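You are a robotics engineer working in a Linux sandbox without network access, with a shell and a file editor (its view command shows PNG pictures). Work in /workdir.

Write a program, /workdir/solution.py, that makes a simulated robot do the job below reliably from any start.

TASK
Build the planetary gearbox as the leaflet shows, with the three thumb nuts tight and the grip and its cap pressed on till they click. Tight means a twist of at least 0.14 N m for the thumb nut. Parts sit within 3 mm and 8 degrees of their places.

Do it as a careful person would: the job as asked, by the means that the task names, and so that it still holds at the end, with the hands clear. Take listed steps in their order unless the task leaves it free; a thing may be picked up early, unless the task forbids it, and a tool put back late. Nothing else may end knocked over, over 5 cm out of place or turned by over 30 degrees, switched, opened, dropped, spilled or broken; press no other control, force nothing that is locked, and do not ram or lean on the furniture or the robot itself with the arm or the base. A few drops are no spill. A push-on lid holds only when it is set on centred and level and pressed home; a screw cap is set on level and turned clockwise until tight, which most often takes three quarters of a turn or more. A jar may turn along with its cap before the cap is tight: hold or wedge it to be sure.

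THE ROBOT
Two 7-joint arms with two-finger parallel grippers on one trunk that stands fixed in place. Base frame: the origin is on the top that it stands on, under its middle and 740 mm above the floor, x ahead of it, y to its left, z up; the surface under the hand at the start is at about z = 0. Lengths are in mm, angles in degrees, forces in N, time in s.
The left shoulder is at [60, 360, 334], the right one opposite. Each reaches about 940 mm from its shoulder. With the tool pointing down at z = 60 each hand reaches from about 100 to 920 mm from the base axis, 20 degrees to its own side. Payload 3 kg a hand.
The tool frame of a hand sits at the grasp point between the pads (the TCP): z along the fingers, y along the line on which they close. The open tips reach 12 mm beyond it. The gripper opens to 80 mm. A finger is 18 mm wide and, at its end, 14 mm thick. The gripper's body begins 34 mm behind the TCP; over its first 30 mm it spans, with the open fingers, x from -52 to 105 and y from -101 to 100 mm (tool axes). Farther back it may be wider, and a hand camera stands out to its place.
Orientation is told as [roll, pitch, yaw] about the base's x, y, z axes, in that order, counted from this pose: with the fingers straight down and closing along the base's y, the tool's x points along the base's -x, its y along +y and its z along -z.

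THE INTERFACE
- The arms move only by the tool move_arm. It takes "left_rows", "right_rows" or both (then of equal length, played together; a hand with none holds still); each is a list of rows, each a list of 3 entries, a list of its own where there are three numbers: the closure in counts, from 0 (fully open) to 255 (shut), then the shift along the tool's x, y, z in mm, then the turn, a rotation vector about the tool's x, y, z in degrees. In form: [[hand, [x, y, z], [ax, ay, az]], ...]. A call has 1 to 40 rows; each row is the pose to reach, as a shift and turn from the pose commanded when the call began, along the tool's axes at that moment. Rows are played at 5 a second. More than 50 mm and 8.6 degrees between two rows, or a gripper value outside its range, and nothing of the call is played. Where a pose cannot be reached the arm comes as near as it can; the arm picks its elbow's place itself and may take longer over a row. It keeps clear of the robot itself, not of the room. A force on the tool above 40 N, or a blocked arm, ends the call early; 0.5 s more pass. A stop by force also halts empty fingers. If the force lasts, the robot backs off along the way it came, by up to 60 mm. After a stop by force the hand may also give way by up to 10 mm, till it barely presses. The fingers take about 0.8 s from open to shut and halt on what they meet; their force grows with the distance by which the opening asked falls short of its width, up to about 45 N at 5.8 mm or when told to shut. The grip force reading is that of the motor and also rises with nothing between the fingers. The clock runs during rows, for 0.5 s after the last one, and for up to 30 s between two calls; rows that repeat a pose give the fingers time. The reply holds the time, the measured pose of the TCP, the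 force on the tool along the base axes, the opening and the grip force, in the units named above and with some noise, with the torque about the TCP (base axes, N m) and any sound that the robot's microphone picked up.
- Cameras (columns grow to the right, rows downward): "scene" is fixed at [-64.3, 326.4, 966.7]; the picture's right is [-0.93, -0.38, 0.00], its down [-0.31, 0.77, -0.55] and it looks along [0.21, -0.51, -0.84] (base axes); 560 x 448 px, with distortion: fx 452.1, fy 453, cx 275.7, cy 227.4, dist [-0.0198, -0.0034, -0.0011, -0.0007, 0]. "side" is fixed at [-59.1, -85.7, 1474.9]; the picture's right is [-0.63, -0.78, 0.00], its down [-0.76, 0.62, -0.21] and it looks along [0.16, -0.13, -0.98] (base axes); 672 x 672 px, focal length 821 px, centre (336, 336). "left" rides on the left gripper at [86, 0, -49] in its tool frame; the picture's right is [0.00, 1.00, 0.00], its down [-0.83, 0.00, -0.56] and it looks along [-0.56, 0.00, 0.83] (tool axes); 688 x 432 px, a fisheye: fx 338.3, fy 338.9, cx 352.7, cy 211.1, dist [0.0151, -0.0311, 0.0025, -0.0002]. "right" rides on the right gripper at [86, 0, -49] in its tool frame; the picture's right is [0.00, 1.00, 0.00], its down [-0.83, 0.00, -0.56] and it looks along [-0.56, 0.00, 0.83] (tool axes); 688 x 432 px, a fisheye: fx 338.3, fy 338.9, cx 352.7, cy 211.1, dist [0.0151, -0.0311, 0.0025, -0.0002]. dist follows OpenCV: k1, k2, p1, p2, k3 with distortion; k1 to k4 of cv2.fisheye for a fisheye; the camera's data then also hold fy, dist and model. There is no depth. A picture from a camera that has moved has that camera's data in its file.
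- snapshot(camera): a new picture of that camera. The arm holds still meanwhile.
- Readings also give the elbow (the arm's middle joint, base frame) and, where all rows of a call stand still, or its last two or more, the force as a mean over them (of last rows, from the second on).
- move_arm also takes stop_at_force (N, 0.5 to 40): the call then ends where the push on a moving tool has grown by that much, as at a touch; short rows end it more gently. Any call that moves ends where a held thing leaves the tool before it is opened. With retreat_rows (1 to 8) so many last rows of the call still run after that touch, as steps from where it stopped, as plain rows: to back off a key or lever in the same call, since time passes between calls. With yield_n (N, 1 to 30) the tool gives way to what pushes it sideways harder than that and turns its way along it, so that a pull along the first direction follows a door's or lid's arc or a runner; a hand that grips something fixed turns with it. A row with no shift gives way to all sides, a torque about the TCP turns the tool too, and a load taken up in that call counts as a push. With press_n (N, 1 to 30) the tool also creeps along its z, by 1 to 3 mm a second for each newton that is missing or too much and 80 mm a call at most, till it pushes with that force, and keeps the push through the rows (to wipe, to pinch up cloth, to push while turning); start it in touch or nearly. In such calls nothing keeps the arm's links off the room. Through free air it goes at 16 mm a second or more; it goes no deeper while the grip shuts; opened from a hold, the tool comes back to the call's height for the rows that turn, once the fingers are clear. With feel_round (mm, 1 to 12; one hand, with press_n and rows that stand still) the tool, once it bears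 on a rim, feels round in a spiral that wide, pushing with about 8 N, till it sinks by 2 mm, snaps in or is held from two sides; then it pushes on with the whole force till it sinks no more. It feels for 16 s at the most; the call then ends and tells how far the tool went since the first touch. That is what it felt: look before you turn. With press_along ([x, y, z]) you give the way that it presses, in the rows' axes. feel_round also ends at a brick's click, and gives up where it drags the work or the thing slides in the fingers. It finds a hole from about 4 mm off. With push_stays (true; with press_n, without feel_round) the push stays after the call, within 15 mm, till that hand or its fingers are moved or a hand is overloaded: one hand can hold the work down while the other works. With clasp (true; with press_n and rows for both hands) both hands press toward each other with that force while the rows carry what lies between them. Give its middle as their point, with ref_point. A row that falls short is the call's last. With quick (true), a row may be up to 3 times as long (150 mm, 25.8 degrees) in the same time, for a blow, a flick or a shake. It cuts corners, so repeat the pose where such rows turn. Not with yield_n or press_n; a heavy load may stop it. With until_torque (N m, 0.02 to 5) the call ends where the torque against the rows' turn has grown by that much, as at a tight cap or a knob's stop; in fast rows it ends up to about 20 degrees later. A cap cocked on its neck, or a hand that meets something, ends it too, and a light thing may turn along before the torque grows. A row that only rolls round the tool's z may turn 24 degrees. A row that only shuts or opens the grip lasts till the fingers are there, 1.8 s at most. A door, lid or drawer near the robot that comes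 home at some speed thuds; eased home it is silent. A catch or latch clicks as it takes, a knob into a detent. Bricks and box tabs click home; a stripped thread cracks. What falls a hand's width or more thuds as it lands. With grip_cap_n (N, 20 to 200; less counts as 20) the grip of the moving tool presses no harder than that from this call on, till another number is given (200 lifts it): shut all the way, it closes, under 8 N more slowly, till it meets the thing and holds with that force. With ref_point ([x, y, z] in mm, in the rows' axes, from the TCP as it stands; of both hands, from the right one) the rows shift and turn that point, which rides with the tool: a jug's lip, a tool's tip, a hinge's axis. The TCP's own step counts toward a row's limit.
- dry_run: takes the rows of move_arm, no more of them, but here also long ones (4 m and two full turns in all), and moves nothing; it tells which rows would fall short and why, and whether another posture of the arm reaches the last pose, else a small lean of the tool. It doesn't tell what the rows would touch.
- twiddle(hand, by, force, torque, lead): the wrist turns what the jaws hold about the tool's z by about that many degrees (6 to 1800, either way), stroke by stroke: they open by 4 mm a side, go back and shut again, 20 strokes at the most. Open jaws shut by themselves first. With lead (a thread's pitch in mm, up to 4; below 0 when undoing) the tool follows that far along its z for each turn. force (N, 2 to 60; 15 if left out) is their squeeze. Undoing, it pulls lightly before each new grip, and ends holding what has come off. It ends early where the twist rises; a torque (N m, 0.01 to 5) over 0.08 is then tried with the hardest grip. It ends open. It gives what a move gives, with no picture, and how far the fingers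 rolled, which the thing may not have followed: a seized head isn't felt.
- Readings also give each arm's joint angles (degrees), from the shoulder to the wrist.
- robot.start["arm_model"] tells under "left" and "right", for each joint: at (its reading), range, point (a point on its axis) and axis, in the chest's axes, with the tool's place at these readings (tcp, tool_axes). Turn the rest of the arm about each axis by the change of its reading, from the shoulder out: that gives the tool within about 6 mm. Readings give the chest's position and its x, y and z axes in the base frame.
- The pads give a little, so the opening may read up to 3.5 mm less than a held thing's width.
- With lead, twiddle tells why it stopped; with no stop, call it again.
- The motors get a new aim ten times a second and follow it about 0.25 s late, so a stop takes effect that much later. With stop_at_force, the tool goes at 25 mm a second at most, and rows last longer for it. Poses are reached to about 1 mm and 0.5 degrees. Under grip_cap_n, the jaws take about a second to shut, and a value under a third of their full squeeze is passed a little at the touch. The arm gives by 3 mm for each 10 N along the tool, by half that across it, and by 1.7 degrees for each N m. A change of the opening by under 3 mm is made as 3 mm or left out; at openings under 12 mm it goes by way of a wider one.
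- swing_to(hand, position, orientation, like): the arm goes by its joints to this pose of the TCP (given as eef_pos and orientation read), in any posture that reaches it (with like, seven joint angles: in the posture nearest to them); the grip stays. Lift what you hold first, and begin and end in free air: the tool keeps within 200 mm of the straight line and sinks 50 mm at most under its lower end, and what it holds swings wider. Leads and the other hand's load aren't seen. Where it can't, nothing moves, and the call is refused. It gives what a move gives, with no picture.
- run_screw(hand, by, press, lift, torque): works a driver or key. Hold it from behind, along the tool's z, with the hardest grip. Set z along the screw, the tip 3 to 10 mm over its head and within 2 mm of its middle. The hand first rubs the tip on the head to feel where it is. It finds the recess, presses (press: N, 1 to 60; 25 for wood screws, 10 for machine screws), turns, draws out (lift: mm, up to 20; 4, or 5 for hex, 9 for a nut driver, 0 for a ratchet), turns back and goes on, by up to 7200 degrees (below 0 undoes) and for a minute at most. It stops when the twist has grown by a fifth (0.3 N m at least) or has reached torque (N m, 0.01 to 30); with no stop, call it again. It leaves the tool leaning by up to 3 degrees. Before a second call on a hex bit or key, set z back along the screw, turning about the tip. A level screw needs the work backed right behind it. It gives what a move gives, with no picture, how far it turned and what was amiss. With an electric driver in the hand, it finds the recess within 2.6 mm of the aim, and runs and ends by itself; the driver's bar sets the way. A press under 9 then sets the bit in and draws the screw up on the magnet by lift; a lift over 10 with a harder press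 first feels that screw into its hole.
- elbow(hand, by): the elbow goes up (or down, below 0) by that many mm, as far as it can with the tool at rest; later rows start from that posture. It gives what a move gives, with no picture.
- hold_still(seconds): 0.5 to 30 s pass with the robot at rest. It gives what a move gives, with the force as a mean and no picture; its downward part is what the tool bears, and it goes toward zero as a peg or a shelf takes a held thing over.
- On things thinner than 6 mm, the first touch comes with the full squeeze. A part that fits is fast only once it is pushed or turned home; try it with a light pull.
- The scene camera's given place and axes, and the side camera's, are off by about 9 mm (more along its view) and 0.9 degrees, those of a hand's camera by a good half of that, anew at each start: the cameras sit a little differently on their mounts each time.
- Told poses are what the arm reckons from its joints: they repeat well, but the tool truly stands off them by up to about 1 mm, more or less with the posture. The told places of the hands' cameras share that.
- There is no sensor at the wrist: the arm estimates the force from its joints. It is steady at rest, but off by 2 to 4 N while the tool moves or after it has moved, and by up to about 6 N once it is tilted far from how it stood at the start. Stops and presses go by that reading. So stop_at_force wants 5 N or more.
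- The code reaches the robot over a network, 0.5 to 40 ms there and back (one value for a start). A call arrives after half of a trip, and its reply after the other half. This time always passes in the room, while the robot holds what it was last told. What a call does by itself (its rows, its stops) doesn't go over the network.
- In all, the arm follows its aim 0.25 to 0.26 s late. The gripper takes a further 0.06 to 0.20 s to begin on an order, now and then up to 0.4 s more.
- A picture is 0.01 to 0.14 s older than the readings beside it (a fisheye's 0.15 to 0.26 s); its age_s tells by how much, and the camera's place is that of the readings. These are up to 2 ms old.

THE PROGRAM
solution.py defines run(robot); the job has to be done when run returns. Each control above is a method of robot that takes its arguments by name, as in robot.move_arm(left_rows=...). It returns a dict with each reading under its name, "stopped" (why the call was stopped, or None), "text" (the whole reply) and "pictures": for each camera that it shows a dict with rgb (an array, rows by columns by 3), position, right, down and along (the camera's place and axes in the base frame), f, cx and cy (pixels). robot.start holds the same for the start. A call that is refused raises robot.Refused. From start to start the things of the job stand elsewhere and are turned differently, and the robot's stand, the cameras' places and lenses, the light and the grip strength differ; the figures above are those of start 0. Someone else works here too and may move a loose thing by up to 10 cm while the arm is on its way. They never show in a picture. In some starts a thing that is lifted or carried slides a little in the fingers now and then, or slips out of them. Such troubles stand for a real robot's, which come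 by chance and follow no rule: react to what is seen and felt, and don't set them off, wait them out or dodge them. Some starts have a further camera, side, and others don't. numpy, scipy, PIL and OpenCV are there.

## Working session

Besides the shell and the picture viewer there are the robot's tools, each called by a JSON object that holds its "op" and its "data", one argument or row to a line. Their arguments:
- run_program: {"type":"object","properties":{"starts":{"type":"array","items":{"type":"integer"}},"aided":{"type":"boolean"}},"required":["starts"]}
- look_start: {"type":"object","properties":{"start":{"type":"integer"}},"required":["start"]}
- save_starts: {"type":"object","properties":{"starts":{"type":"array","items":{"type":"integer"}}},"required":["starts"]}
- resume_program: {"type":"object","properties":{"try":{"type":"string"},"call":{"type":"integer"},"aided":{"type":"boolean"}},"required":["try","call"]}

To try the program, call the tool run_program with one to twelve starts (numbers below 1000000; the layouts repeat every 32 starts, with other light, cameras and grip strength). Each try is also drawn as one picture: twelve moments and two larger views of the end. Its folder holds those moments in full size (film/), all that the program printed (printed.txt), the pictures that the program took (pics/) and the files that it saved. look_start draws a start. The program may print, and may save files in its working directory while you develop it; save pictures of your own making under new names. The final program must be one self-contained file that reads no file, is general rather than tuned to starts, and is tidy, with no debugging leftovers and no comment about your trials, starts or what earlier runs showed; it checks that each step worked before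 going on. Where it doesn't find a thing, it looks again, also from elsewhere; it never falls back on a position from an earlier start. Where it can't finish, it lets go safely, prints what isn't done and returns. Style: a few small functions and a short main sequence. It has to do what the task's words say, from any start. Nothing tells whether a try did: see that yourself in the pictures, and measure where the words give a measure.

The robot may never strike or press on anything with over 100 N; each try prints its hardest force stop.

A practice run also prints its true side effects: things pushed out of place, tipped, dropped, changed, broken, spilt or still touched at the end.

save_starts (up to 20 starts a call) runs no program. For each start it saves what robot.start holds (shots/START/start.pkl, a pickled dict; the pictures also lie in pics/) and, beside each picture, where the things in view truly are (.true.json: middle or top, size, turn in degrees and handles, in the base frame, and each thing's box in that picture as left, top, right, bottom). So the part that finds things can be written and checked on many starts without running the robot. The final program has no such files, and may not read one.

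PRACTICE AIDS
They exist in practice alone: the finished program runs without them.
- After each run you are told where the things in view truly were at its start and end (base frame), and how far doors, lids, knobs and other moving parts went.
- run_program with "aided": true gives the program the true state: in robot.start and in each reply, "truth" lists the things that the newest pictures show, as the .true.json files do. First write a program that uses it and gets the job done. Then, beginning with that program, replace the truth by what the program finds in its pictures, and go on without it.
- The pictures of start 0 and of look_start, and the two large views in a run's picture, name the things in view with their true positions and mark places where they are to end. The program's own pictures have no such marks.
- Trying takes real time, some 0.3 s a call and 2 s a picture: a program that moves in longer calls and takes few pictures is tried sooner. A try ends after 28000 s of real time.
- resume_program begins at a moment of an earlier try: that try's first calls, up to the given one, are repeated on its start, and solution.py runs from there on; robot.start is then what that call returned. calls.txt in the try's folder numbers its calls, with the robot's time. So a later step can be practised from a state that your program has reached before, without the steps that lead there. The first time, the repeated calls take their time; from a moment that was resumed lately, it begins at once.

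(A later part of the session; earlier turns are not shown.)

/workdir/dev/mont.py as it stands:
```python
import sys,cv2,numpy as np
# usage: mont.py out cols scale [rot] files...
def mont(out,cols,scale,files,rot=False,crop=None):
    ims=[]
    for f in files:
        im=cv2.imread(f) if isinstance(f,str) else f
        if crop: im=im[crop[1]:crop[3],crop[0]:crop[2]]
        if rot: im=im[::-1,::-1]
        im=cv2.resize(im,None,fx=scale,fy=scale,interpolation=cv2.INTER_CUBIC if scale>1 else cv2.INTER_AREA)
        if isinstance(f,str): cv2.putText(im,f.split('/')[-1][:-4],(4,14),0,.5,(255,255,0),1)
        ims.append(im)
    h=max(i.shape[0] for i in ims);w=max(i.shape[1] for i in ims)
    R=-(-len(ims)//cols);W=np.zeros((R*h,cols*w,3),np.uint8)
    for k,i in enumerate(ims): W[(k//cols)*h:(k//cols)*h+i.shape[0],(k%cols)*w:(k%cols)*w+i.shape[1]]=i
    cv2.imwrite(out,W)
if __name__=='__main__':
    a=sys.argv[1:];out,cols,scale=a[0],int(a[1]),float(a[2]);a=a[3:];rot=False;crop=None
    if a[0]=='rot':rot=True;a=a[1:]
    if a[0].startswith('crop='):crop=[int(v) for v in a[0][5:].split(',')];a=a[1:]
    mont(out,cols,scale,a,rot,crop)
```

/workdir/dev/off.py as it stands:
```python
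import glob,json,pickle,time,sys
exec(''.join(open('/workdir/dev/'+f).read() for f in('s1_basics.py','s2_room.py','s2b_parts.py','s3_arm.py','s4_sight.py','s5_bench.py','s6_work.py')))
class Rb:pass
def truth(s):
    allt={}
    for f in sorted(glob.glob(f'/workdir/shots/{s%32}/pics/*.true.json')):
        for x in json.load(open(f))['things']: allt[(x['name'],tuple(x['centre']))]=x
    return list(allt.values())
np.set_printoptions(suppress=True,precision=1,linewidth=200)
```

```bash
cd /workdir/runs; grep -n "PLAN\|EXAMINE\|PRINT\|CHECKP" 020_start144/out.txt | cut -c1-230 | sed -n 10,45p
```

```text
218:EXAMINE bearing [506.43  76.03   3.5 ] tilt 0 score 0.96 low -0.0 TRUE [('skate bearing', [507.0, 76.0, 4.0], 180)]
219:PLAN bearing [506.43  76.03  -0.  ] 0.96 left cost 7.5 lean 0 open 34 suits True
255:CHECKPOINT 287 seat 4 sun gear
256:PLAN sun gear [ 385.12 -488.34    0.  ] 1.00 right cost 3.9 lean 0 open 30 suits True
286:CHECKPOINT 318 seat 5 planet gear
287:PLAN planet gear [ 454.25 -391.85    0.  ] 1.00 right cost 0.7 lean 0 open 38 suits True
295:PRINT Trying again, since the planet gear is not between the fingers.
320:EXAMINE planet gear [ 389.7  -462.07   12.  ] tilt 0 score 0.97 low 0.0 TRUE []
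321:PLAN planet gear [ 474.34 -486.96    0.  ] 0.99 right cost 1.3 lean 0 open 38 suits True
347:CHECKPOINT 375 seat 6 planet gear
348:PLAN planet gear [ 193.9  -209.38    0.  ] 0.99 left cost 2.0 lean 0 open 38 suits True
377:CHECKPOINT 405 seat 7 planet gear
378:PLAN planet gear [ 389.72 -462.18    0.  ] 0.98 right cost 1.4 lean 0 open 38 suits False
424:EXAMINE planet gear [ 369.99 -499.66   12.  ] tilt 0 score 0.99 low 0.0 TRUE []
425:PLAN planet gear [ 369.99 -499.66    0.  ] 0.99 right cost 0.9 lean 0 open 38 suits False
469:EXAMINE planet gear [ 369.94 -499.98   12.  ] tilt 0 score 0.99 low 0.0 TRUE []
470:PLAN planet gear [ 369.94 -499.98    0.  ] 0.99 right cost 0.9 lean 0 open 38 suits False
514:EXAMINE planet gear [ 370.43 -499.95   12.  ] tilt 0 score 0.98 low 0.0 TRUE []
515:PLAN planet gear [ 370.43 -499.95    0.  ] 0.98 right cost 0.9 lean 0 open 38 suits False
559:EXAMINE planet gear [ 369.93 -499.89   12.  ] tilt 0 score 0.97 low -0.0 TRUE []
560:PLAN planet gear [ 369.93 -499.89   -0.  ] 0.97 right cost 0.9 lean 0 open 38 suits False
604:EXAMINE planet gear [ 369.56 -499.57   12.  ] tilt 0 score 0.98 low 0.0 TRUE []
605:PLAN planet gear [ 369.56 -499.57    0.  ] 0.98 right cost 1.0 lean 0 open 38 suits False
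649:EXAMINE planet gear [ 370.01 -499.48   12.  ] tilt 0 score 0.95 low 0.0 TRUE []
650:PLAN planet gear [ 370.01 -499.48    0.  ] 0.95 right cost 0.9 lean 0 open 38 suits False
694:EXAMINE planet gear [ 369.91 -499.63   12.  ] tilt 0 score 0.98 low 0.0 TRUE []
695:PLAN planet gear [ 369.91 -499.63    0.  ] 0.98 right cost 0.9 lean 0 open 38 suits False
739:EXAMINE planet gear [ 370.08 -499.62   12.  ] tilt 0 score 0.97 low -0.0 TRUE []
740:PLAN planet gear [ 370.08 -499.62   -0.  ] 0.97 right cost 0.9 lean 0 open 38 suits False
784:EXAMINE planet gear [ 369.98 -500.1    12.  ] tilt 0 score 0.98 low 0.0 TRUE []
785:PLAN planet gear [ 369.98 -500.1     0.  ] 0.98 right cost 0.9 lean 0 open 38 suits False
829:EXAMINE planet gear [ 369.81 -499.95   12.  ] tilt 0 score 0.99 low 0.0 TRUE []
830:PLAN planet gear [ 369.81 -499.95    0.  ] 0.99 right cost 0.9 lean 0 open 38 suits False
874:EXAMINE planet gear [ 369.97 -499.87   12.  ] tilt 0 score 0.98 low 0.0 TRUE []
875:PLAN planet gear [ 369.97 -499.87    0.  ] 0.98 right cost 0.9 lean 0 open 38 suits False
919:EXAMINE planet gear [ 370.16 -499.73   12.  ] tilt 0 score 0.98 low 0.0 TRUE []
```

```bash
cd /workdir/runs; for s in 128 133 135 138 144 149 154 159; do echo $s; ls -la --time-style=full-iso 020_start$s | awk '{print $5,$7,$9}' | grep -v ck_ | tr '\n' ';'; echo; done; tail -5 020_start133/out.txt; free -m; df -h /workdir | tail -1; du -sh /workdir/runs
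```

```text
128
  ;4096 20:34:42.361687929 .;4096 20:03:41.041619899 ..;23849 00:00:00.000000000 calls.txt;4096 20:34:42.249687925 film;1440784 00:00:00.000000000 film.png;189489985 20:34:14.457686909 log.pkl;116474 20:34:14.341686905 out.txt;20480 20:34:00.928680054 pics;80 20:33:52.333686101 printed.txt;76421 20:03:41.048575358 solution.py;
133
  ;4096 20:29:39.173676848 .;4096 20:03:41.041619899 ..;270336 22:04:18.845884435 .link;512529 22:25:52.213931707 out.txt;69632 22:04:18.844239342 pics;576 21:58:55.135702316 printed.txt;76421 20:03:10.203034826 solution.py;
135
  ;4096 20:29:56.841677494 .;4096 20:03:41.041619899 ..;266240 22:55:43.170869651 .link;515595 22:55:42.181997129 out.txt;69632 22:10:32.297898085 pics;546 21:59:00.661872806 printed.txt;76421 20:03:35.696918097 solution.py;
138
  ;4096 20:37:26.957693945 .;4096 20:03:41.041619899 ..;270336 22:55:41.480113932 .link;515287 22:11:13.121899577 out.txt;73728 22:10:52.009898805 pics;992 21:59:08.293873085 printed.txt;76421 20:03:11.615511842 solution.py;
144
  ;4096 20:32:54.817683998 .;4096 20:03:41.041619899 ..;23265 00:00:00.000000000 calls.txt;4096 20:32:54.677683993 film;1412854 00:00:00.000000000 film.png;176251316 20:32:23.057682838 log.pkl;117140 20:32:22.897682832 out.txt;20480 20:32:08.936224540 pics;265 20:32:00.817682025 printed.txt;76421 20:03:40.900573217 solution.py;
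149
  ;4096 20:37:53.225694905 .;4096 20:03:41.041619899 ..;19852 00:00:00.000000000 calls.txt;4096 20:37:53.153694902 film;1435871 00:00:00.000000000 film.png;146379583 20:37:22.217693772 log.pkl;96049 20:37:22.077693767 out.txt;12288 20:37:11.249430120 pics;446 20:37:20.229693699 printed.txt;76421 20:03:11.351904268 solution.py;
154
  ;4096 20:31:46.161681489 .;4096 20:03:41.041619899 ..;14347 00:00:00.000000000 calls.txt;4096 20:31:45.765681475 film;1380650 00:00:00.000000000 film.png;107765608 20:31:06.253680031 log.pkl;69596 20:31:06.085680024 out.txt;12288 20:30:43.835571652 pics;80 20:31:02.413679890 printed.txt;76421 20:03:40.608975904 solution.py;
159
  ;4096 20:34:21.429687164 .;4096 20:03:41.041619899 ..;16474 00:00:00.000000000 calls.txt;4096 20:34:21.285687159 film;1451262 00:00:00.000000000 film.png;113151662 20:33:50.929686049 log.pkl;88040 20:33:50.741686042 out.txt;12288 20:30:36.702868357 pics;1798 20:33:50.741686042 printed.txt;76421 20:03:11.740859845 solution.py;
#5372 r swing close_ups t6642.3 [324.9, 180.4, 113.8] [-0.1, 1.7, 59.8] F [1.9, 2.4, -0.7] Mz 0.1 w 37.8 
#5373 r swing close_ups t6644.3 [323.8, 179.6, 103.3] [-0.8, 1.2, 14.7] F [0.4, 2.3, -0.1] Mz 0.17 w 37.8 
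#5374 r swing close_ups t6646.6 [325.7, 181.1, 100.1] [0.0, 0.4, -29.9] F [0.2, 1.1, -0.2] Mz 0.05 w 37.8 
#5377 picture 997 close_ups q [ 79  30 -15 115  14  36  85]
   fit examine cap at [318.89 165.62 -24.47] yaw 30.3 tilt [-5.23 26.81] moved [ 3.17 -0.51 -5.91] in tool [ -2.63 -16.86 124.45] share [0.27 0.13 0.15]
               total        used        free      shared  buff/cache   available
Mem:            3984         361        3624          13         245        3623
Swap:              0           0           0
/dev/vda        252G  7.9G   74G  10% /
6.0G	/workdir/runs
```

```bash
cd /workdir/runs; for s in 133 135 138; do echo == $s; cat 020_start$s/printed.txt | cut -c1-150| head -12; grep -n "PLAN\|EXAMINE\|PRINT\|CHECKP" 020_start$s/out.txt | awk '/seat 14/{f=1} f' | cut -c1-200 | head -14; grep "^cap" 020_start$s/out.txt; done
```

```text
== 133
#1077 Trying again, since no cap is to be seen.
#1451 Trying again, since no cap is to be seen.
#1812 Trying again, since no cap is to be seen.
#2154 Trying again, since no cap is to be seen.
#2550 Trying again, since no cap is to be seen.
#2922 Trying again, since no cap is to be seen.
#3291 Trying again, since no cap is to be seen.
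#3611 Trying again, since no cap is to be seen.
#3991 Trying again, since no cap is to be seen.
#4367 Trying again, since no cap is to be seen.
#4709 Trying again, since no cap is to be seen.
#5089 Trying again, since no cap is to be seen.
633:CHECKPOINT 647 seat 14 cap
634:PLAN cap [ 312.36 -312.06    0.  ] 1.00 left cost 3.3 lean 0 open 34 suits True
688:EXAMINE cap [345.09 129.78   7.5 ] tilt 180 score 0.17 low 0.6 TRUE [('skate bearing', [319.0, 137.0, 18.0], 0), ('skate bearing', [340.0, 100.0, 18.0], 0), ('sun gear', [341.0, 100.0, 36.0], 0), 
704:EXAMINE cap [306.86  37.76   7.5 ] tilt 180 score 0.07 low 0.6 TRUE [('skate bearing', [319.0, 64.0, 18.0], 0), ('planet gear', [319.0, 63.0, 26.0], 0), ('thumb nut', [319.0, 64.0, 54.0], 0)]
721:EXAMINE cap [303.68  64.6    7.5 ] tilt 180 score 0.19 low 0.6 TRUE [('skate bearing', [319.0, 64.0, 18.0], 0), ('planet gear', [319.0, 63.0, 26.0], 0), ('three-armed bridge', [335.0, 91.0, 34.0],
738:EXAMINE cap [356.98 103.64   7.5 ] tilt 180 score 0.11 low 0.6 TRUE [('skate bearing', [382.0, 100.0, 18.0], 0), ('skate bearing', [340.0, 100.0, 18.0], 0), ('sun gear', [341.0, 100.0, 36.0], 0), 
757:EXAMINE cap [323.51 104.72   7.5 ] tilt 0 score 0.11 low 0.0 TRUE [('skate bearing', [319.0, 137.0, 18.0], 0), ('skate bearing', [340.0, 100.0, 18.0], 0), ('skate bearing', [319.0, 64.0, 18.0], 0)
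778:EXAMINE cap [ 299.46 -123.06    7.5 ] tilt 0 score 0.16 low 0.0 TRUE []
791:EXAMINE cap [273.11 -54.57   7.5 ] tilt 0 score 0.18 low 0.0 TRUE [('bearing holder', [270.0, -80.0, 10.0], 0)]
810:EXAMINE cap [315.11 155.78   7.5 ] tilt 180 score 0.13 low 0.6 TRUE [('skate bearing', [319.0, 137.0, 18.0], 0), ('planet gear', [319.0, 136.0, 26.0], 0), ('thumb nut', [319.0, 136.0, 54.0], 0)]
831:EXAMINE cap [376.48  53.71   7.5 ] tilt 180 score 0.04 low 0.6 TRUE []
845:EXAMINE cap [267.77 -56.68   7.5 ] tilt 180 score 0.17 low 0.6 TRUE [('bearing holder', [270.0, -80.0, 10.0], 0)]
864:EXAMINE cap [284.58 -97.19   7.5 ] tilt 180 score 0.15 low 0.6 TRUE [('bearing holder', [270.0, -80.0, 10.0], 0)]
885:EXAMINE cap [331.85  36.26   7.5 ] tilt 180 score 0.13 low 0.6 TRUE [('skate bearing', [319.0, 64.0, 18.0], 0), ('planet gear', [319.0, 63.0, 26.0], 0), ('thumb nut', [319.0, 64.0, 54.0], 0)]
cap [ 312.68 -310.79    0.  ] 1.00 371
== 135
#367 Trying again, since the ring gear has tipped in the fingers.
#1111 Trying again, since no cap is to be seen.
#1536 Trying again, since no cap is to be seen.
#1993 Trying again, since no cap is to be seen.
#2417 Trying again, since no cap is to be seen.
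#2859 Trying again, since no cap is to be seen.
#3305 Trying again, since no cap is to be seen.
#3711 Trying again, since no cap is to be seen.
#4101 Trying again, since no cap is to be seen.
#4540 Trying again, since no cap is to be seen.
#4950 Trying again, since no cap is to be seen.
633:CHECKPOINT 659 seat 14 cap
634:PLAN cap [ 276.07 -156.66    0.  ] 1.00 left cost 3.0 lean 0 open 34 suits True
686:EXAMINE cap [353.85 122.8    7.5 ] tilt 180 score 0.18 low 0.6 TRUE [('skate bearing', [382.0, 100.0, 18.0], 0), ('skate bearing', [319.0, 136.0, 18.0], 0), ('skate bearing', [340.0, 100.0, 18.0],
702:EXAMINE cap [342.7  115.99   7.5 ] tilt 180 score 0.09 low 0.6 TRUE [('skate bearing', [382.0, 100.0, 18.0], 0), ('skate bearing', [319.0, 136.0, 18.0], 0), ('skate bearing', [340.0, 100.0, 18.0],
720:EXAMINE cap [388.08  50.61   7.5 ] tilt 180 score 0.09 low 0.6 TRUE []
739:EXAMINE cap [320.66  85.29   7.5 ] tilt 0 score 0.14 low 0.0 TRUE [('skate bearing', [340.0, 100.0, 18.0], 0), ('skate bearing', [319.0, 63.0, 18.0], 0), ('sun gear', [340.0, 100.0, 36.0], 0), ('p
756:EXAMINE cap [340.55  71.5    7.5 ] tilt 180 score 0.18 low 0.6 TRUE [('skate bearing', [340.0, 100.0, 18.0], 0), ('skate bearing', [319.0, 63.0, 18.0], 0), ('sun gear', [340.0, 100.0, 36.0], 0), (
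776:EXAMINE cap [ 207.64 -140.08    7.5 ] tilt 180 score 0.13 low 0.6 TRUE [('bearing holder', [192.0, -119.0, 10.0], 0)]
796:EXAMINE cap [356.66  94.81   7.5 ] tilt 0 score 0.14 low 0.0 TRUE [('skate bearing', [382.0, 100.0, 18.0], 0), ('skate bearing', [340.0, 100.0, 18.0], 0), ('sun gear', [340.0, 100.0, 36.0], 0), ('
811:EXAMINE cap [301.62 165.19   7.5 ] tilt 0 score 0.20 low 0.0 TRUE [('skate bearing', [319.0, 136.0, 18.0], 0), ('planet gear', [319.0, 136.0, 26.0], 0), ('thumb nut', [319.0, 136.0, 54.0], 0)]
830:EXAMINE cap [376.42  52.28   7.5 ] tilt 180 score 0.04 low 0.6 TRUE []
846:EXAMINE cap [ 654.47 -339.51    7.5 ] tilt 0 score 0.16 low 0.0 TRUE [('printed pot', [660.0, -320.0, 35.0], 0)]
868:EXAMINE cap [36.98 -7.28  7.5 ] tilt 0 score 0.10 low 0.0 TRUE []
883:EXAMINE cap [ 23.89  78.7  159.33] tilt 171 score 0.33 low 151.3 TRUE []
cap [ 275.25 -157.96    0.  ] 1.00 301
== 138
#439 Trying again, since stopped (left hand): the held thing left the tool; the commanded pose is now the measured 
#627 Trying again, since stopped in row 3 (right hand): the held thing left the tool; the commanded pose is now the
#828 Trying again, since stopped in row 3 (left hand): the held thing left the tool; the commanded pose is now the 
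#905 Trying again, since stopped in row 3 (left hand): the held thing left the tool; the commanded pose is now the 
#1383 Trying again, since no cap is to be seen.
#1738 Trying again, since no cap is to be seen.
#2129 Trying again, since no cap is to be seen.
#2486 Trying again, since no cap is to be seen.
#2864 Trying again, since no cap is to be seen.
#3266 Trying again, since no cap is to be seen.
#3638 Trying again, since no cap is to be seen.
#3987 Trying again, since no cap is to be seen.
925:CHECKPOINT 998 seat 14 cap
926:PLAN cap [328.73   3.62   0.  ] 1.00 right cost 3.7 lean 0 open 80 suits False
948:EXAMINE cap [314.34  28.27   7.5 ] tilt 0 score 0.21 low 0.0 TRUE [('skate bearing', [319.0, 63.0, 18.0], 0), ('planet gear', [319.0, 63.0, 26.0], 0), ('thumb nut', [319.0, 64.0, 54.0], 0), ('cent
963:EXAMINE cap [328.38  32.03   7.5 ] tilt 180 score 0.08 low 0.6 TRUE [('skate bearing', [319.0, 63.0, 18.0], 0), ('planet gear', [319.0, 63.0, 26.0], 0), ('thumb nut', [319.0, 64.0, 54.0], 0), ('ce
982:EXAMINE cap [317.38  41.94   7.5 ] tilt 0 score 0.16 low 0.0 TRUE [('skate bearing', [319.0, 63.0, 18.0], 0), ('planet gear', [319.0, 63.0, 26.0], 0), ('thumb nut', [319.0, 64.0, 54.0], 0), ('cent
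1003:EXAMINE cap [331.98  72.97   7.5 ] tilt 0 score 0.15 low 0.0 TRUE [('skate bearing', [340.0, 100.0, 18.0], 0), ('skate bearing', [319.0, 63.0, 18.0], 0), ('sun gear', [340.0, 100.0, 36.0], 0), ('
1022:EXAMINE cap [ 245.28 -133.38   19.07] tilt 105 score 0.32 low 7.7 TRUE [('bearing holder', [246.0, -114.0, 10.0], 0)]
1035:EXAMINE cap [ 244.3  -167.86    7.5 ] tilt 0 score 0.14 low 0.0 TRUE []
1054:EXAMINE cap [340.78  31.01   7.5 ] tilt 0 score 0.08 low 0.0 TRUE [('skate bearing', [319.0, 63.0, 18.0], 0), ('planet gear', [319.0, 63.0, 26.0], 0), ('thumb nut', [319.0, 64.0, 54.0], 0), ('cen
1071:EXAMINE cap [359.2   46.36   7.5 ] tilt 180 score 0.07 low 0.6 TRUE [('skate bearing', [319.0, 63.0, 18.0], 0), ('planet gear', [319.0, 63.0, 26.0], 0), ('thumb nut', [319.0, 64.0, 54.0], 0)]
1092:EXAMINE cap [ 239.89 -172.54    7.5 ] tilt 0 score 0.11 low -0.0 TRUE []
1118:EXAMINE cap [356.18 122.36   7.5 ] tilt 180 score 0.10 low 0.6 TRUE [('skate bearing', [340.0, 100.0, 18.0], 0), ('skate bearing', [382.0, 100.0, 18.0], 0), ('skate bearing', [319.0, 137.0, 18.0]
1137:EXAMINE cap [301.7  151.22   7.5 ] tilt 0 score 0.10 low 0.0 TRUE [('skate bearing', [319.0, 137.0, 18.0], 0), ('planet gear', [319.0, 137.0, 26.0], 0), ('thumb nut', [319.0, 136.0, 54.0], 0)]
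1155:EXAMINE cap [327.89  52.47   7.5 ] tilt 180 score 0.18 low 0.6 TRUE [('skate bearing', [319.0, 63.0, 18.0], 0), ('planet gear', [319.0, 63.0, 26.0], 0), ('three-armed bridge', [335.0, 91.0, 34.0]
```

```bash
cd /workdir/runs; sed -n 633,690p 020_start133/out.txt | cut -c1-220 | grep -v "fit examine"; echo; sed -n 633,686p 020_start135/out.txt | cut -c1-220 | grep -v "fit examine" | tail -22; echo; sed -n 925,935p 020_start138/out.txt | cut -c1-220; ls 020_start133/pics | sed -n '100,125p' | tr '\n' ' '; cat ../dev/sh.py; cat ../dev/ol.py
```

```text
CHECKPOINT 647 seat 14 cap
PLAN cap [ 312.36 -312.06    0.  ] 1.00 left cost 3.3 lean 0 open 34 suits True
#648 l move_ grip t1161.8 [339.1, 100.4, 145.9] [-0.1, -0.1, -30.0] F [-0.1, -0.3, -0.3] Mz -0.12 w 34.0 
#649 l swing approach t1163.5 [379.9, -118.5, 140.0] [-0.1, 0.0, -44.7] F [0.5, -0.4, 0.5] Mz 0.1 w 34.0 
#650 l swing approach t1165.3 [312.2, -311.9, 85.5] [0.2, 0.1, -59.9] F [1.7, 0.2, 2.3] Mz 0.04 w 34.0 
#653 picture 116 approach q [68 47  1 84 -1 48 10]
#655 l move_ pick_up t1167.7 [311.5, -312.0, 32.2] [0.1, 0.0, -59.9] F [1.8, 0.3, 1.5] Mz -0.05 w 34.0 
#656 l move_ pick_up stop_at_force=10 t1169.2 [311.8, -312.7, 15.6] [0.1, -0.1, -59.9] F [0.9, 0.8, 1.4] Mz 0.06 w 34.0 
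#658 picture 117 pick_up q [68 55  1 81 -2 43 11]
   fit pick_up cap at [ 311.56 -312.25    0.06] yaw 0.0 tilt [0. 0.] moved [-0.14  0.04  0.06] in tool [ 0.38  0.03 15.64] share [1.   0.66]
#659 l move_ grip t1171.8 [311.8, -312.6, 15.7] [0.1, 0.0, -59.9] F [0.7, 0.9, 1.5] Mz 0.07 w 20.8 
#661 picture 118 pick_up q [68 55  1 81 -2 43 11]
   fit pick_up cap at [ 311.51 -312.39    0.06] yaw -0.0 tilt [ 0. -0.] moved [-0.15 -0.14  0.  ] in tool [ 0.33 -0.17 15.64] share [0.49]
#662 l move_ retreat t1174.0 [311.6, -311.7, 84.7] [0.1, 0.0, -59.9] F [0.9, -1.2, -0.4] Mz 0.07 w 20.8 
#663 l swing insert t1176.0 [379.1, -117.3, 114.7] [0.3, 0.0, -52.7] F [1.3, -1.4, 0.0] Mz -0.02 w 20.8 
#664 l swing insert t1178.0 [340.5, 100.2, 115.0] [0.0, -0.2, -44.5] F [3.1, -0.4, -0.2] Mz 0.06 w 20.8 
#667 picture 119 see_hold q [ 45   0  -2 160   0  21  -2]
   fit see_hold cap at [340.19  99.97  99.35] yaw 15.3 tilt [-0.07  0.21] moved [ 0.   -0.   -0.01] in tool [ 0.33 -0.17 15.65] share [1.]
   fit see_hold cap at [340.19  99.97  99.35] yaw 15.3 tilt [-0.07  0.21] moved [-0.  0.  0.] in tool [ 0.33 -0.17 15.65] share [1.]
   fit base_shift base at [339.88  99.99   0.5 ] yaw 0.2 tilt [0. 0.] moved [-0.06 -0.15  0.  ] in tool [  0.91  -0.37 114.49] share [0.96]
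#668 l move_ lower t1179.9 [340.4, 99.9, 104.7] [0.0, -0.2, -44.6] F [1.4, -0.4, 0.9] Mz 0.1 w 20.8 
#669 l move_ lower stop_at_force=12 t1181.2 [340.6, 99.7, 95.6] [0.0, -0.2, -44.6] F [0.9, -0.5, 1.7] Mz 0.05 w 20.8 
#670 l move_ lower stop_at_force=8 t1183.4 [340.7, 99.3, 92.5] [0.0, -0.2, -44.6] F [0.9, -0.7, 0.8] Mz 0.03 w 20.8 {'stopped': "stopped in row 6 (left hand): FORCE"}
#671 l move_ grip t1184.7 [340.2, 99.7, 92.4] [0.0, -0.2, -44.6] F [0.5, -0.7, 0.4] Mz 0.01 w 29.8 
#672 l move_ retreat t1185.4 [340.1, 100.1, 115.3] [0.0, -0.2, -44.6] F [-0.2, -0.7, 0.3] Mz -0.12 w 29.8 
#673 l swing close_ups t1187.2 [341.6, 99.1, 158.2] [-0.1, 0.0, -29.9] F [2.1, 0.2, -0.1] Mz -0.14 w 29.8 
#676 picture 120 close_ups q [ 43  -8  -1 159   0  30  13]
   fit look_at_seat cap at [342.56  98.4   73.39] yaw 0.2 tilt [0. 0.] moved [ 2.62 -1.74 -2.56] in tool [-1.13  0.11 84.61] share [0.67]
#677 l swing close_ups t1190.4 [340.9, 99.0, 158.0] [-0.2, 0.1, -75.1] F [0.4, 0.8, -0.5] Mz 0.04 w 29.8 
#678 l swing close_ups t1192.2 [339.0, 98.5, 158.4] [0.1, 0.5, -120.2] F [1.0, -0.1, 0.1] Mz -0.07 w 29.8 
#681 picture 121 close_ups q [ 46  -9  -3 159  -2  30 -75]
   fit look_at_seat cap at [333.69  88.04  61.87] yaw 0.2 tilt [0. 0.] moved [ -6.26 -12.11 -14.09] in tool [-12.33   0.47  96.43] share [0.6]
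#682 l swing close_ups t1195.5 [338.1, 99.7, 159.0] [0.1, 0.5, -164.9] F [0.8, -1.4, -0.1] Mz 0.01 w 29.8 
#683 l swing close_ups t1197.3 [338.3, 100.7, 158.8] [0.1, 0.3, 150.0] F [1.4, -0.3, 0.5] Mz -0.06 w 29.8 
#686 picture 122 close_ups q [  47   -9   -4  160   -1   29 -166]
   fit look_at_seat cap at [327.91 106.85  60.78] yaw 0.2 tilt [0. 0.] moved [-12.03   6.71 -15.17] in tool [-12.41  -0.33  97.97] share [0.61]
#687 l swing close_ups t1201.4 [460.0, 144.8, 309.1] [0.3, -0.1, -139.6] F [1.3, -1.0, 0.8] Mz -0.16 w 29.8 
#688 l swing close_ups t1203.5 [497.0, 251.6, 487.8] [0.2, 0.1, -69.4] F [1.2, -1.4, 0.6] Mz -0.1 w 29.8 
#689 l swing close_ups t1205.5 [421.7, 360.0, 656.9] [-0.1, -0.2, 0.1] F [2.9, 0.4, 0.8] Mz -0.03 w 29.8 
#690 r swing close_ups t1207.1 [490.3, -118.9, 422.8] [-0.2, 0.2, 30.1] F [1.6, 0.3, 0.0] Mz 0.15 w 37.8 
#691 r swing close_ups t1208.7 [304.5, 38.5, 182.4] [0.1, 0.4, 60.0] F [2.4, -0.5, 1.6] Mz 0.12 w 37.8 
#694 picture 123 close_ups q [ 43   1  16 143   0  37  -2]
#695 r swing close_ups t1212.2 [376.7, 160.1, 99.6] [0.2, 0.1, 60.0] F [0.7, 1.2, 2.7] Mz 0.15 w 37.8 
#698 picture 124 close_ups q [ 58  30   1 114   0  36  -1]
#699 r swing close_ups t1215.3 [377.5, 159.0, 99.7] [0.2, 0.2, 14.9] F [0.4, 1.0, 0.3] Mz -0.04 w 37.8 
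#700 r swing close_ups t1217.1 [377.1, 157.1, 99.8] [0.1, 0.0, -30.1] F [0.9, 0.2, 0.4] Mz 0.03 w 37.8 
#703 picture 125 close_ups q [ 58  29   0 115   0  36  88]
#704 r swing close_ups t1220.5 [376.0, 156.5, 97.3] [-0.3, 0.1, 30.2] F [1.7, 0.5, 0.8] Mz 0.14 w 37.8 
#705 r swing close_ups t1222.6 [374.6, 156.7, 96.7] [0.0, 0.5, 90.0] F [1.9, -0.5, 1.4] Mz 0.02 w 37.8 
#706 r swing close_ups t1224.6 [374.2, 158.9, 100.1] [0.0, 0.2, 150.3] F [2.8, -0.2, 0.5] Mz 0.18 w 37.8 
#709 picture 126 close_ups q [ 41  31  18 114 -16  37 -81]
EXAMINE cap [345.09 129.78   7.5 ] tilt 180 score 0.17 low 0.6 TRUE [('skate bearing', [319.0, 137.0, 18.0], 0), ('skate bearing', [340.0, 100.0, 18.0], 0), ('sun gear', [341.0, 100.0, 36.0], 0), ('planet gear', [319.0, 
#710 r swing close_ups t1228.4 [386.6, 155.5, 121.8] [0.4, 1.2, 149.1] F [-0.6, 0.9, 0.3] Mz 0.05 w 37.8 
#711 r swing close_ups t1230.4 [287.5, 55.5, 132.3] [-0.1, 0.1, 90.1] F [1.8, 2.5, 1.5] Mz 0.05 w 37.8 

#691 picture 122 close_ups q [ 45  -9  -2 159  -1  30 -76]
   fit look_at_seat cap at [334.17  88.34  59.83] yaw -0.1 tilt [0. 0.] moved [ -5.77 -11.72 -15.78] in tool [-11.99   0.97  98.29] share [0.65]
#692 l swing close_ups t1184.1 [339.1, 99.8, 157.8] [0.0, 0.3, -165.2] F [0.6, 0.4, -1.1] Mz 0.13 w 29.8 
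#693 l swing close_ups t1185.9 [338.1, 101.4, 158.3] [0.1, 0.4, 150.1] F [1.2, 1.2, -2.5] Mz 0.11 w 29.8 
#696 picture 123 close_ups q [  45   -9   -2  160   -1   29 -166]
   fit look_at_seat cap at [329.73 105.68  61.14] yaw -0.1 tilt [0. 0.] moved [-10.21   5.62 -14.47] in tool [-10.16   0.32  97.09] share [0.63]
#697 l swing close_ups t1190.2 [459.9, 143.8, 309.0] [0.3, 0.1, -139.9] F [0.3, 0.9, -1.0] Mz -0.04 w 29.8 
#698 l swing close_ups t1192.4 [497.1, 250.6, 488.1] [0.2, 0.1, -69.7] F [1.1, 0.3, -1.0] Mz -0.02 w 29.8 
#699 l swing close_ups t1194.6 [421.7, 360.1, 657.5] [-0.2, 0.1, 0.0] F [0.7, 0.3, -2.0] Mz -0.15 w 29.8 
#700 r swing close_ups t1196.2 [489.2, -119.1, 421.6] [-0.1, -0.1, 30.0] F [-0.1, 0.5, 0.1] Mz 0.06 w 27.8 
#701 r swing close_ups t1197.8 [304.3, 38.5, 182.5] [-0.2, 0.4, 60.0] F [0.6, 1.8, -0.1] Mz 0.2 w 27.8 
#704 picture 124 close_ups q [ 50   1   8 143   0  37  -1]
#705 r swing close_ups t1201.3 [374.9, 158.1, 100.1] [0.1, 0.4, 59.9] F [-0.1, 0.7, -1.0] Mz 0.09 w 27.8 
#708 picture 125 close_ups q [ 57  29   2 115  -2  36   0]
#709 r swing close_ups t1204.5 [375.3, 156.3, 99.5] [0.1, 0.1, 14.8] F [0.2, 1.3, 1.1] Mz 0.0 w 27.8 
#710 r swing close_ups t1206.2 [375.9, 155.0, 99.9] [0.1, 0.0, -30.1] F [-0.6, 2.4, 0.5] Mz -0.01 w 27.8 
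#713 picture 126 close_ups q [ 58  29   0 115   0  36  88]
#714 r swing close_ups t1209.7 [373.5, 154.7, 97.4] [-0.2, 0.3, 30.1] F [0.7, 1.9, 0.5] Mz 0.11 w 27.8 
#715 r swing close_ups t1211.7 [372.7, 155.4, 96.5] [0.3, 0.5, 90.0] F [-0.7, 2.1, -0.1] Mz 0.25 w 27.8 
#716 r swing close_ups t1213.7 [372.2, 157.1, 100.0] [0.2, 0.3, 150.0] F [-0.9, 3.1, 0.1] Mz 0.27 w 27.8 
#719 picture 127 close_ups q [ 40  31  19 115 -16  37 -80]
EXAMINE cap [353.85 122.8    7.5 ] tilt 180 score 0.18 low 0.6 TRUE [('skate bearing', [382.0, 100.0, 18.0], 0), ('skate bearing', [319.0, 136.0, 18.0], 0), ('skate bearing', [340.0, 100.0, 18.0], 0), ('sun gear', [340.0

CHECKPOINT 998 seat 14 cap
PLAN cap [328.73   3.62   0.  ] 1.00 right cost 3.7 lean 0 open 80 suits False
#999 r move_ grip t1546.5 [422.0, -360.0, 657.2] [0.0, 0.0, 0.2] F [0.4, -0.6, 0.5] Mz -0.01 w 79.7 
#1000 l swing approach t1548.3 [497.1, 185.1, 389.9] [0.2, -0.1, -30.3] F [-1.7, -0.9, 0.5] Mz -0.17 w 0.0 
#1001 l swing approach t1550.2 [421.4, 359.9, 656.9] [-0.1, 0.0, -0.3] F [-1.2, 0.9, -1.0] Mz -0.14 w 0.0 
#1002 r swing approach t1552.1 [535.0, -133.1, 367.8] [0.1, 0.2, 44.8] F [1.0, 0.1, -0.5] Mz 0.07 w 79.7 
#1003 r swing approach t1553.8 [353.7, 3.0, 85.7] [0.1, -0.1, 90.0] F [-0.4, -0.4, 1.5] Mz -0.08 w 79.7 
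#1006 picture 188 approach q [ 49  15   2 144  -1  22 -38]
#1007 r swing close_ups t1557.6 [293.3, -57.3, 182.9] [-0.1, 0.1, 60.0] F [-0.6, 0.0, -0.5] Mz -0.06 w 79.7 
#1010 picture 189 close_ups q [ 51 -13   2 159   1  34  -8]
#1011 r swing close_ups t1561.1 [327.0, 1.7, 99.6] [-0.1, 0.3, 60.1] F [0.0, 0.6, 1.0] Mz 0.1 w 79.7 
1130_left.png 1134_left.json 1134_left.png 1138_left.json 1138_left.png 1145_right.json 1145_right.png 1149_right.json 1149_right.png 1154_right.json 1154_right.png 1161_right.json 1161_right.png 1165_right.json 1165_right.png 1170_right.json 1170_right.png 1177_right.json 1177_right.png 1181_right.json 1181_right.png 1185_right.json 1185_right.png 1190_right.json 1190_right.png 1197_right.json # usage: sh.py run out cols size  call-numbers...   (closeups round the last fit, or whole picture if size=0)
exec(open('/workdir/dev/ol.py').read())
run,out,cols,size=sys.argv[1],sys.argv[2],int(sys.argv[3]),int(sys.argv[4]);L=logs(run);ims=[]
for n in sys.argv[5:]:
    whole=n.endswith('w');n=int(n.rstrip('w'))
    l=min(L,key=lambda l:abs(l['n']-n));v=mkview(l);fits=[f for f in l.get('fits',[]) if f[0] in KINDS]
    if fits and not whole: ims.append(closeup(v,KINDS[fits[-1][0]],fits[-1][1],size,f"{l['n']} {l['tag']}"))
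    else:
        im=bgr(v)
        for name,p in fits[-1:]: draw(im,v,KINDS[name],p)
        im=cv2.resize(im[::-1,::-1],None,fx=size/432,fy=size/432,interpolation=cv2.INTER_AREA);cv2.putText(im,f"{l['n']} {l['tag']}",(2,12),0,.42,(255,255,0));ims.append(im)
    if fits:
        p=fits[-1][1];T=[t for t in l['truth'] or [] if NAMES.get(t['name']) is KINDS[fits[-1][0]]]
        if T: t=min(T,key=lambda t:length(np.array(t['centre'])-p[:3,3]));print(l['n'],l['tag'],p[:3,3],{k:x for k,x in t.items() if k not in('box',)})
mont(out,cols,1,ims)
# offline helpers
exec(open('/workdir/dev/plan.py').read().split("if __"+"name__")[0])
import glob,re
from mont import mont
KINDS={k.name:k for k in COUNTS}
def load(path):
    d=pickle.load(open(path,'rb'));r=Rb();r.start=d['start'];b=Bench(r)
    P=lambda ps:[Part(KINDS[n],*r) for n,*r in ps]
    b.base,b.loose,b.built,b.pegs=d['base'],P(d['loose']),SEATS[:d['built']],d['pegs'];vars(b.room).update(d['room'])
    for a,x in zip(b.arms,d['arms']): vars(a).update(x)
    return b
def cks(run): return sorted(glob.glob(f'/workdir/runs/{run}/ck_*.pkl'),key=lambda f:int(re.findall(r'ck_(\d+)',f)[0]))
def logs(run): return pickle.load(open(f'/workdir/runs/{run}/log.pkl','rb'))
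def mkview(l):
    s=l['cam'];T=tool_pose(l['read'][s+'_eef_pos'],*l['read'][s+'_orientation'][::-1])
    return View(l['pic'],T,l['mount'],l['read'].get(s+'_grip_width',80))
_v=open('/workdir/dev/vis.py').read(); exec(_v[_v.index('def bgr'):])
```

```bash
cd /workdir/runs; ls 020_start133/pics | grep -E "^(67|68)[0-9]_" | tr '\n' ' '; ls 020_start135/pics | grep -E "^(68|69)[0-9]_" | tr '\n' ' '; ls 020_start138/pics | grep -E "^(100|101)[0-9]_"| tr '\n' ' '; cat ../dev/mont.py; cat ../dev/vis.py; cat 020_start133/pics/676_left.json | cut -c1-900
```

```text
674_left.json 674_left.png 679_left.json 679_left.png 682_left.json 682_left.png 688_left.json 688_left.png 681_left.json 681_left.png 686_left.json 686_left.png 691_left.json 691_left.png 694_left.json 694_left.png 1001_left.json 1001_left.png 1010_left.json 1010_left.png import sys,cv2,numpy as np
# usage: mont.py out cols scale [rot] files...
def mont(out,cols,scale,files,rot=False,crop=None):
    ims=[]
    for f in files:
        im=cv2.imread(f) if isinstance(f,str) else f
        if crop: im=im[crop[1]:crop[3],crop[0]:crop[2]]
        if rot: im=im[::-1,::-1]
        im=cv2.resize(im,None,fx=scale,fy=scale,interpolation=cv2.INTER_CUBIC if scale>1 else cv2.INTER_AREA)
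        if isinstance(f,str): cv2.putText(im,f.split('/')[-1][:-4],(4,14),0,.5,(255,255,0),1)
        ims.append(im)
    h=max(i.shape[0] for i in ims);w=max(i.shape[1] for i in ims)
    R=-(-len(ims)//cols);W=np.zeros((R*h,cols*w,3),np.uint8)
    for k,i in enumerate(ims): W[(k//cols)*h:(k//cols)*h+i.shape[0],(k%cols)*w:(k%cols)*w+i.shape[1]]=i
    cv2.imwrite(out,W)
if __name__=='__main__':
    a=sys.argv[1:];out,cols,scale=a[0],int(a[1]),float(a[2]);a=a[3:];rot=False;crop=None
    if a[0]=='rot':rot=True;a=a[1:]
    if a[0].startswith('crop='):crop=[int(v) for v in a[0][5:].split(',')];a=a[1:]
    mont(out,cols,scale,a,rot,crop)
exec(open('/workdir/dev/off.py').read()); exec(open('/workdir/dev/s2b_parts.py').read()); exec(open('/workdir/dev/s4_sight.py').read())
from mont import mont
def calmount(side):
    x=pickle.load(open(f'/workdir/dev/cal23_{side}.pkl','rb'))[0]; return MOUNT@frame(x[:3],x[3:])
def mkview(l,mount=None,bycam=False):
    s=l['cam'];c=l['pic']
    if bycam or s+'_eef_pos' not in l['read']:
        C=frame(c['position']);C[:3,:3]=Rotation.from_matrix(np.array([c['right'],c['down'],c['along']]).T).as_matrix();T=C@np.linalg.inv(MOUNT)
    else: T=tool_pose(l['read'][s+'_eef_pos'],*l['read'][s+'_orientation'][::-1])
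    return View(c,T,MOUNT if mount is None else mount,l['read'].get(s+'_grip_width',80))
def bgr(v,g=.8): return (255*np.clip((v.rgb[...,::-1]-4)/255,0,1)**g).astype('u1').copy()
NAMES={'skate bearing':BEARING,'sun gear':SUN,'planet gear':PLANET,'ring gear':RING,'three-armed bridge':BRIDGE,'thumb nut':NUT,'hand grip':GRIP,'centre cap':CAP}
def draw(im,v,kind,pose,col=(0,255,0),k=1):
    pts,_=outline(v,kind.solids,pose)
    for q in v.project(carry(pose,pts)): cv2.circle(im,tuple(((q+.5)*k-.5).round().astype(int).tolist()),0,col,-1)
def closeup(v,kind,pose,size=300,text=''):
    pts,_=outline(v,kind.solids,pose);px=v.project(carry(pose,pts));px=px[(px>0).all(1)&(px<[688,432]).all(1)]
    if not len(px): px=np.array([[0,0],[688,432]])
    c=(px.min(0)+px.max(0))/2;h=max(np.ptp(px,axis=0))/2+14;k=size/(2*h)
    M=np.array([[k,0,size/2-k*c[0]],[0,k,size/2-k*c[1]]]);im=cv2.warpAffine(bgr(v),M,(size,size),flags=cv2.INTER_CUBIC)
    for q in px: cv2.circle(im,tuple((M@[*q,1]).round().astype(int).tolist()),0,(0,255,0),-1)
    cv2.putText(im,text,(2,12),0,.42,(255,255,0));return imcat: 020_start133/pics/676_left.json: No such file or directory
```

```bash
cd /workdir/runs; python3 ../dev/mont.py /tmp/a.png 3 0.75 rot 020_start133/pics/{674,679,682}_left.png 020_start135/pics/{686,691,694}_left.png; ls 020_start138/pics | grep -E "^(99|100|101)[0-9]_"| tr '\n' ' '; ls 020_start133/pics | sort -n | tail -3; grep -c . 020_start133/out.txt
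```

```text
1001_left.json 1001_left.png 1010_left.json 1010_left.png 993_left.json 993_left.png 996_left.json 996_left.png 5458_right.png
5465_right.json
5465_right.png
4672
```

View /tmp/a.png

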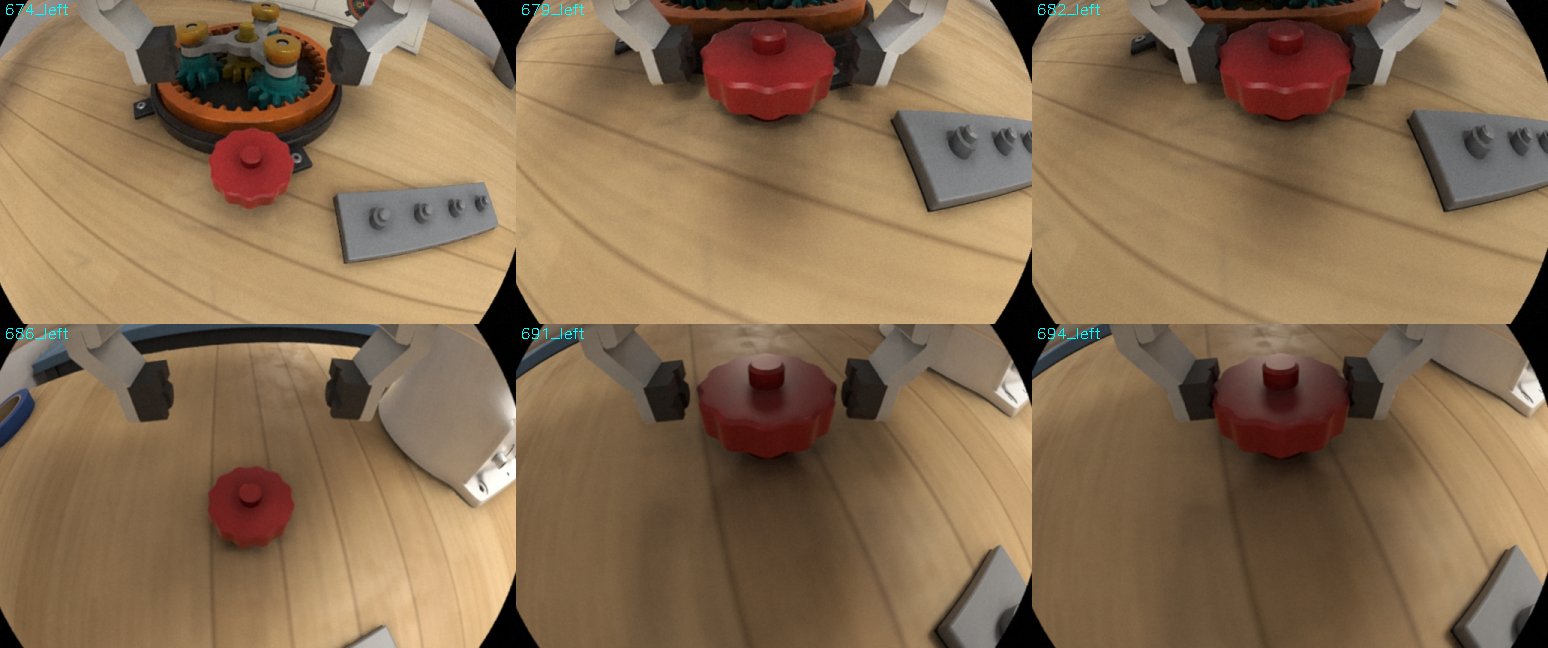

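```bash
cd /workdir/runs; P(){ ls $1/pics | grep png | grep -v '^0*0_' | sort -n | sed -n "$2" | sed "s|^|$1/pics/|"; }; ls 020_start133/pics | sort -n | head -10 | tr '\n' ' '; python3 ../dev/mont.py /tmp/a.png 3 0.75 rot $(P 020_start133 121,123p) $(P 020_start135 122,124p) $(P 020_start138 189,191p)
```

```text
000_left.json 000_left.png 000_right.json 000_right.png 000_scene.json 000_scene.png 000_side.json 000_side.png 009_right.json 009_right.png 
```

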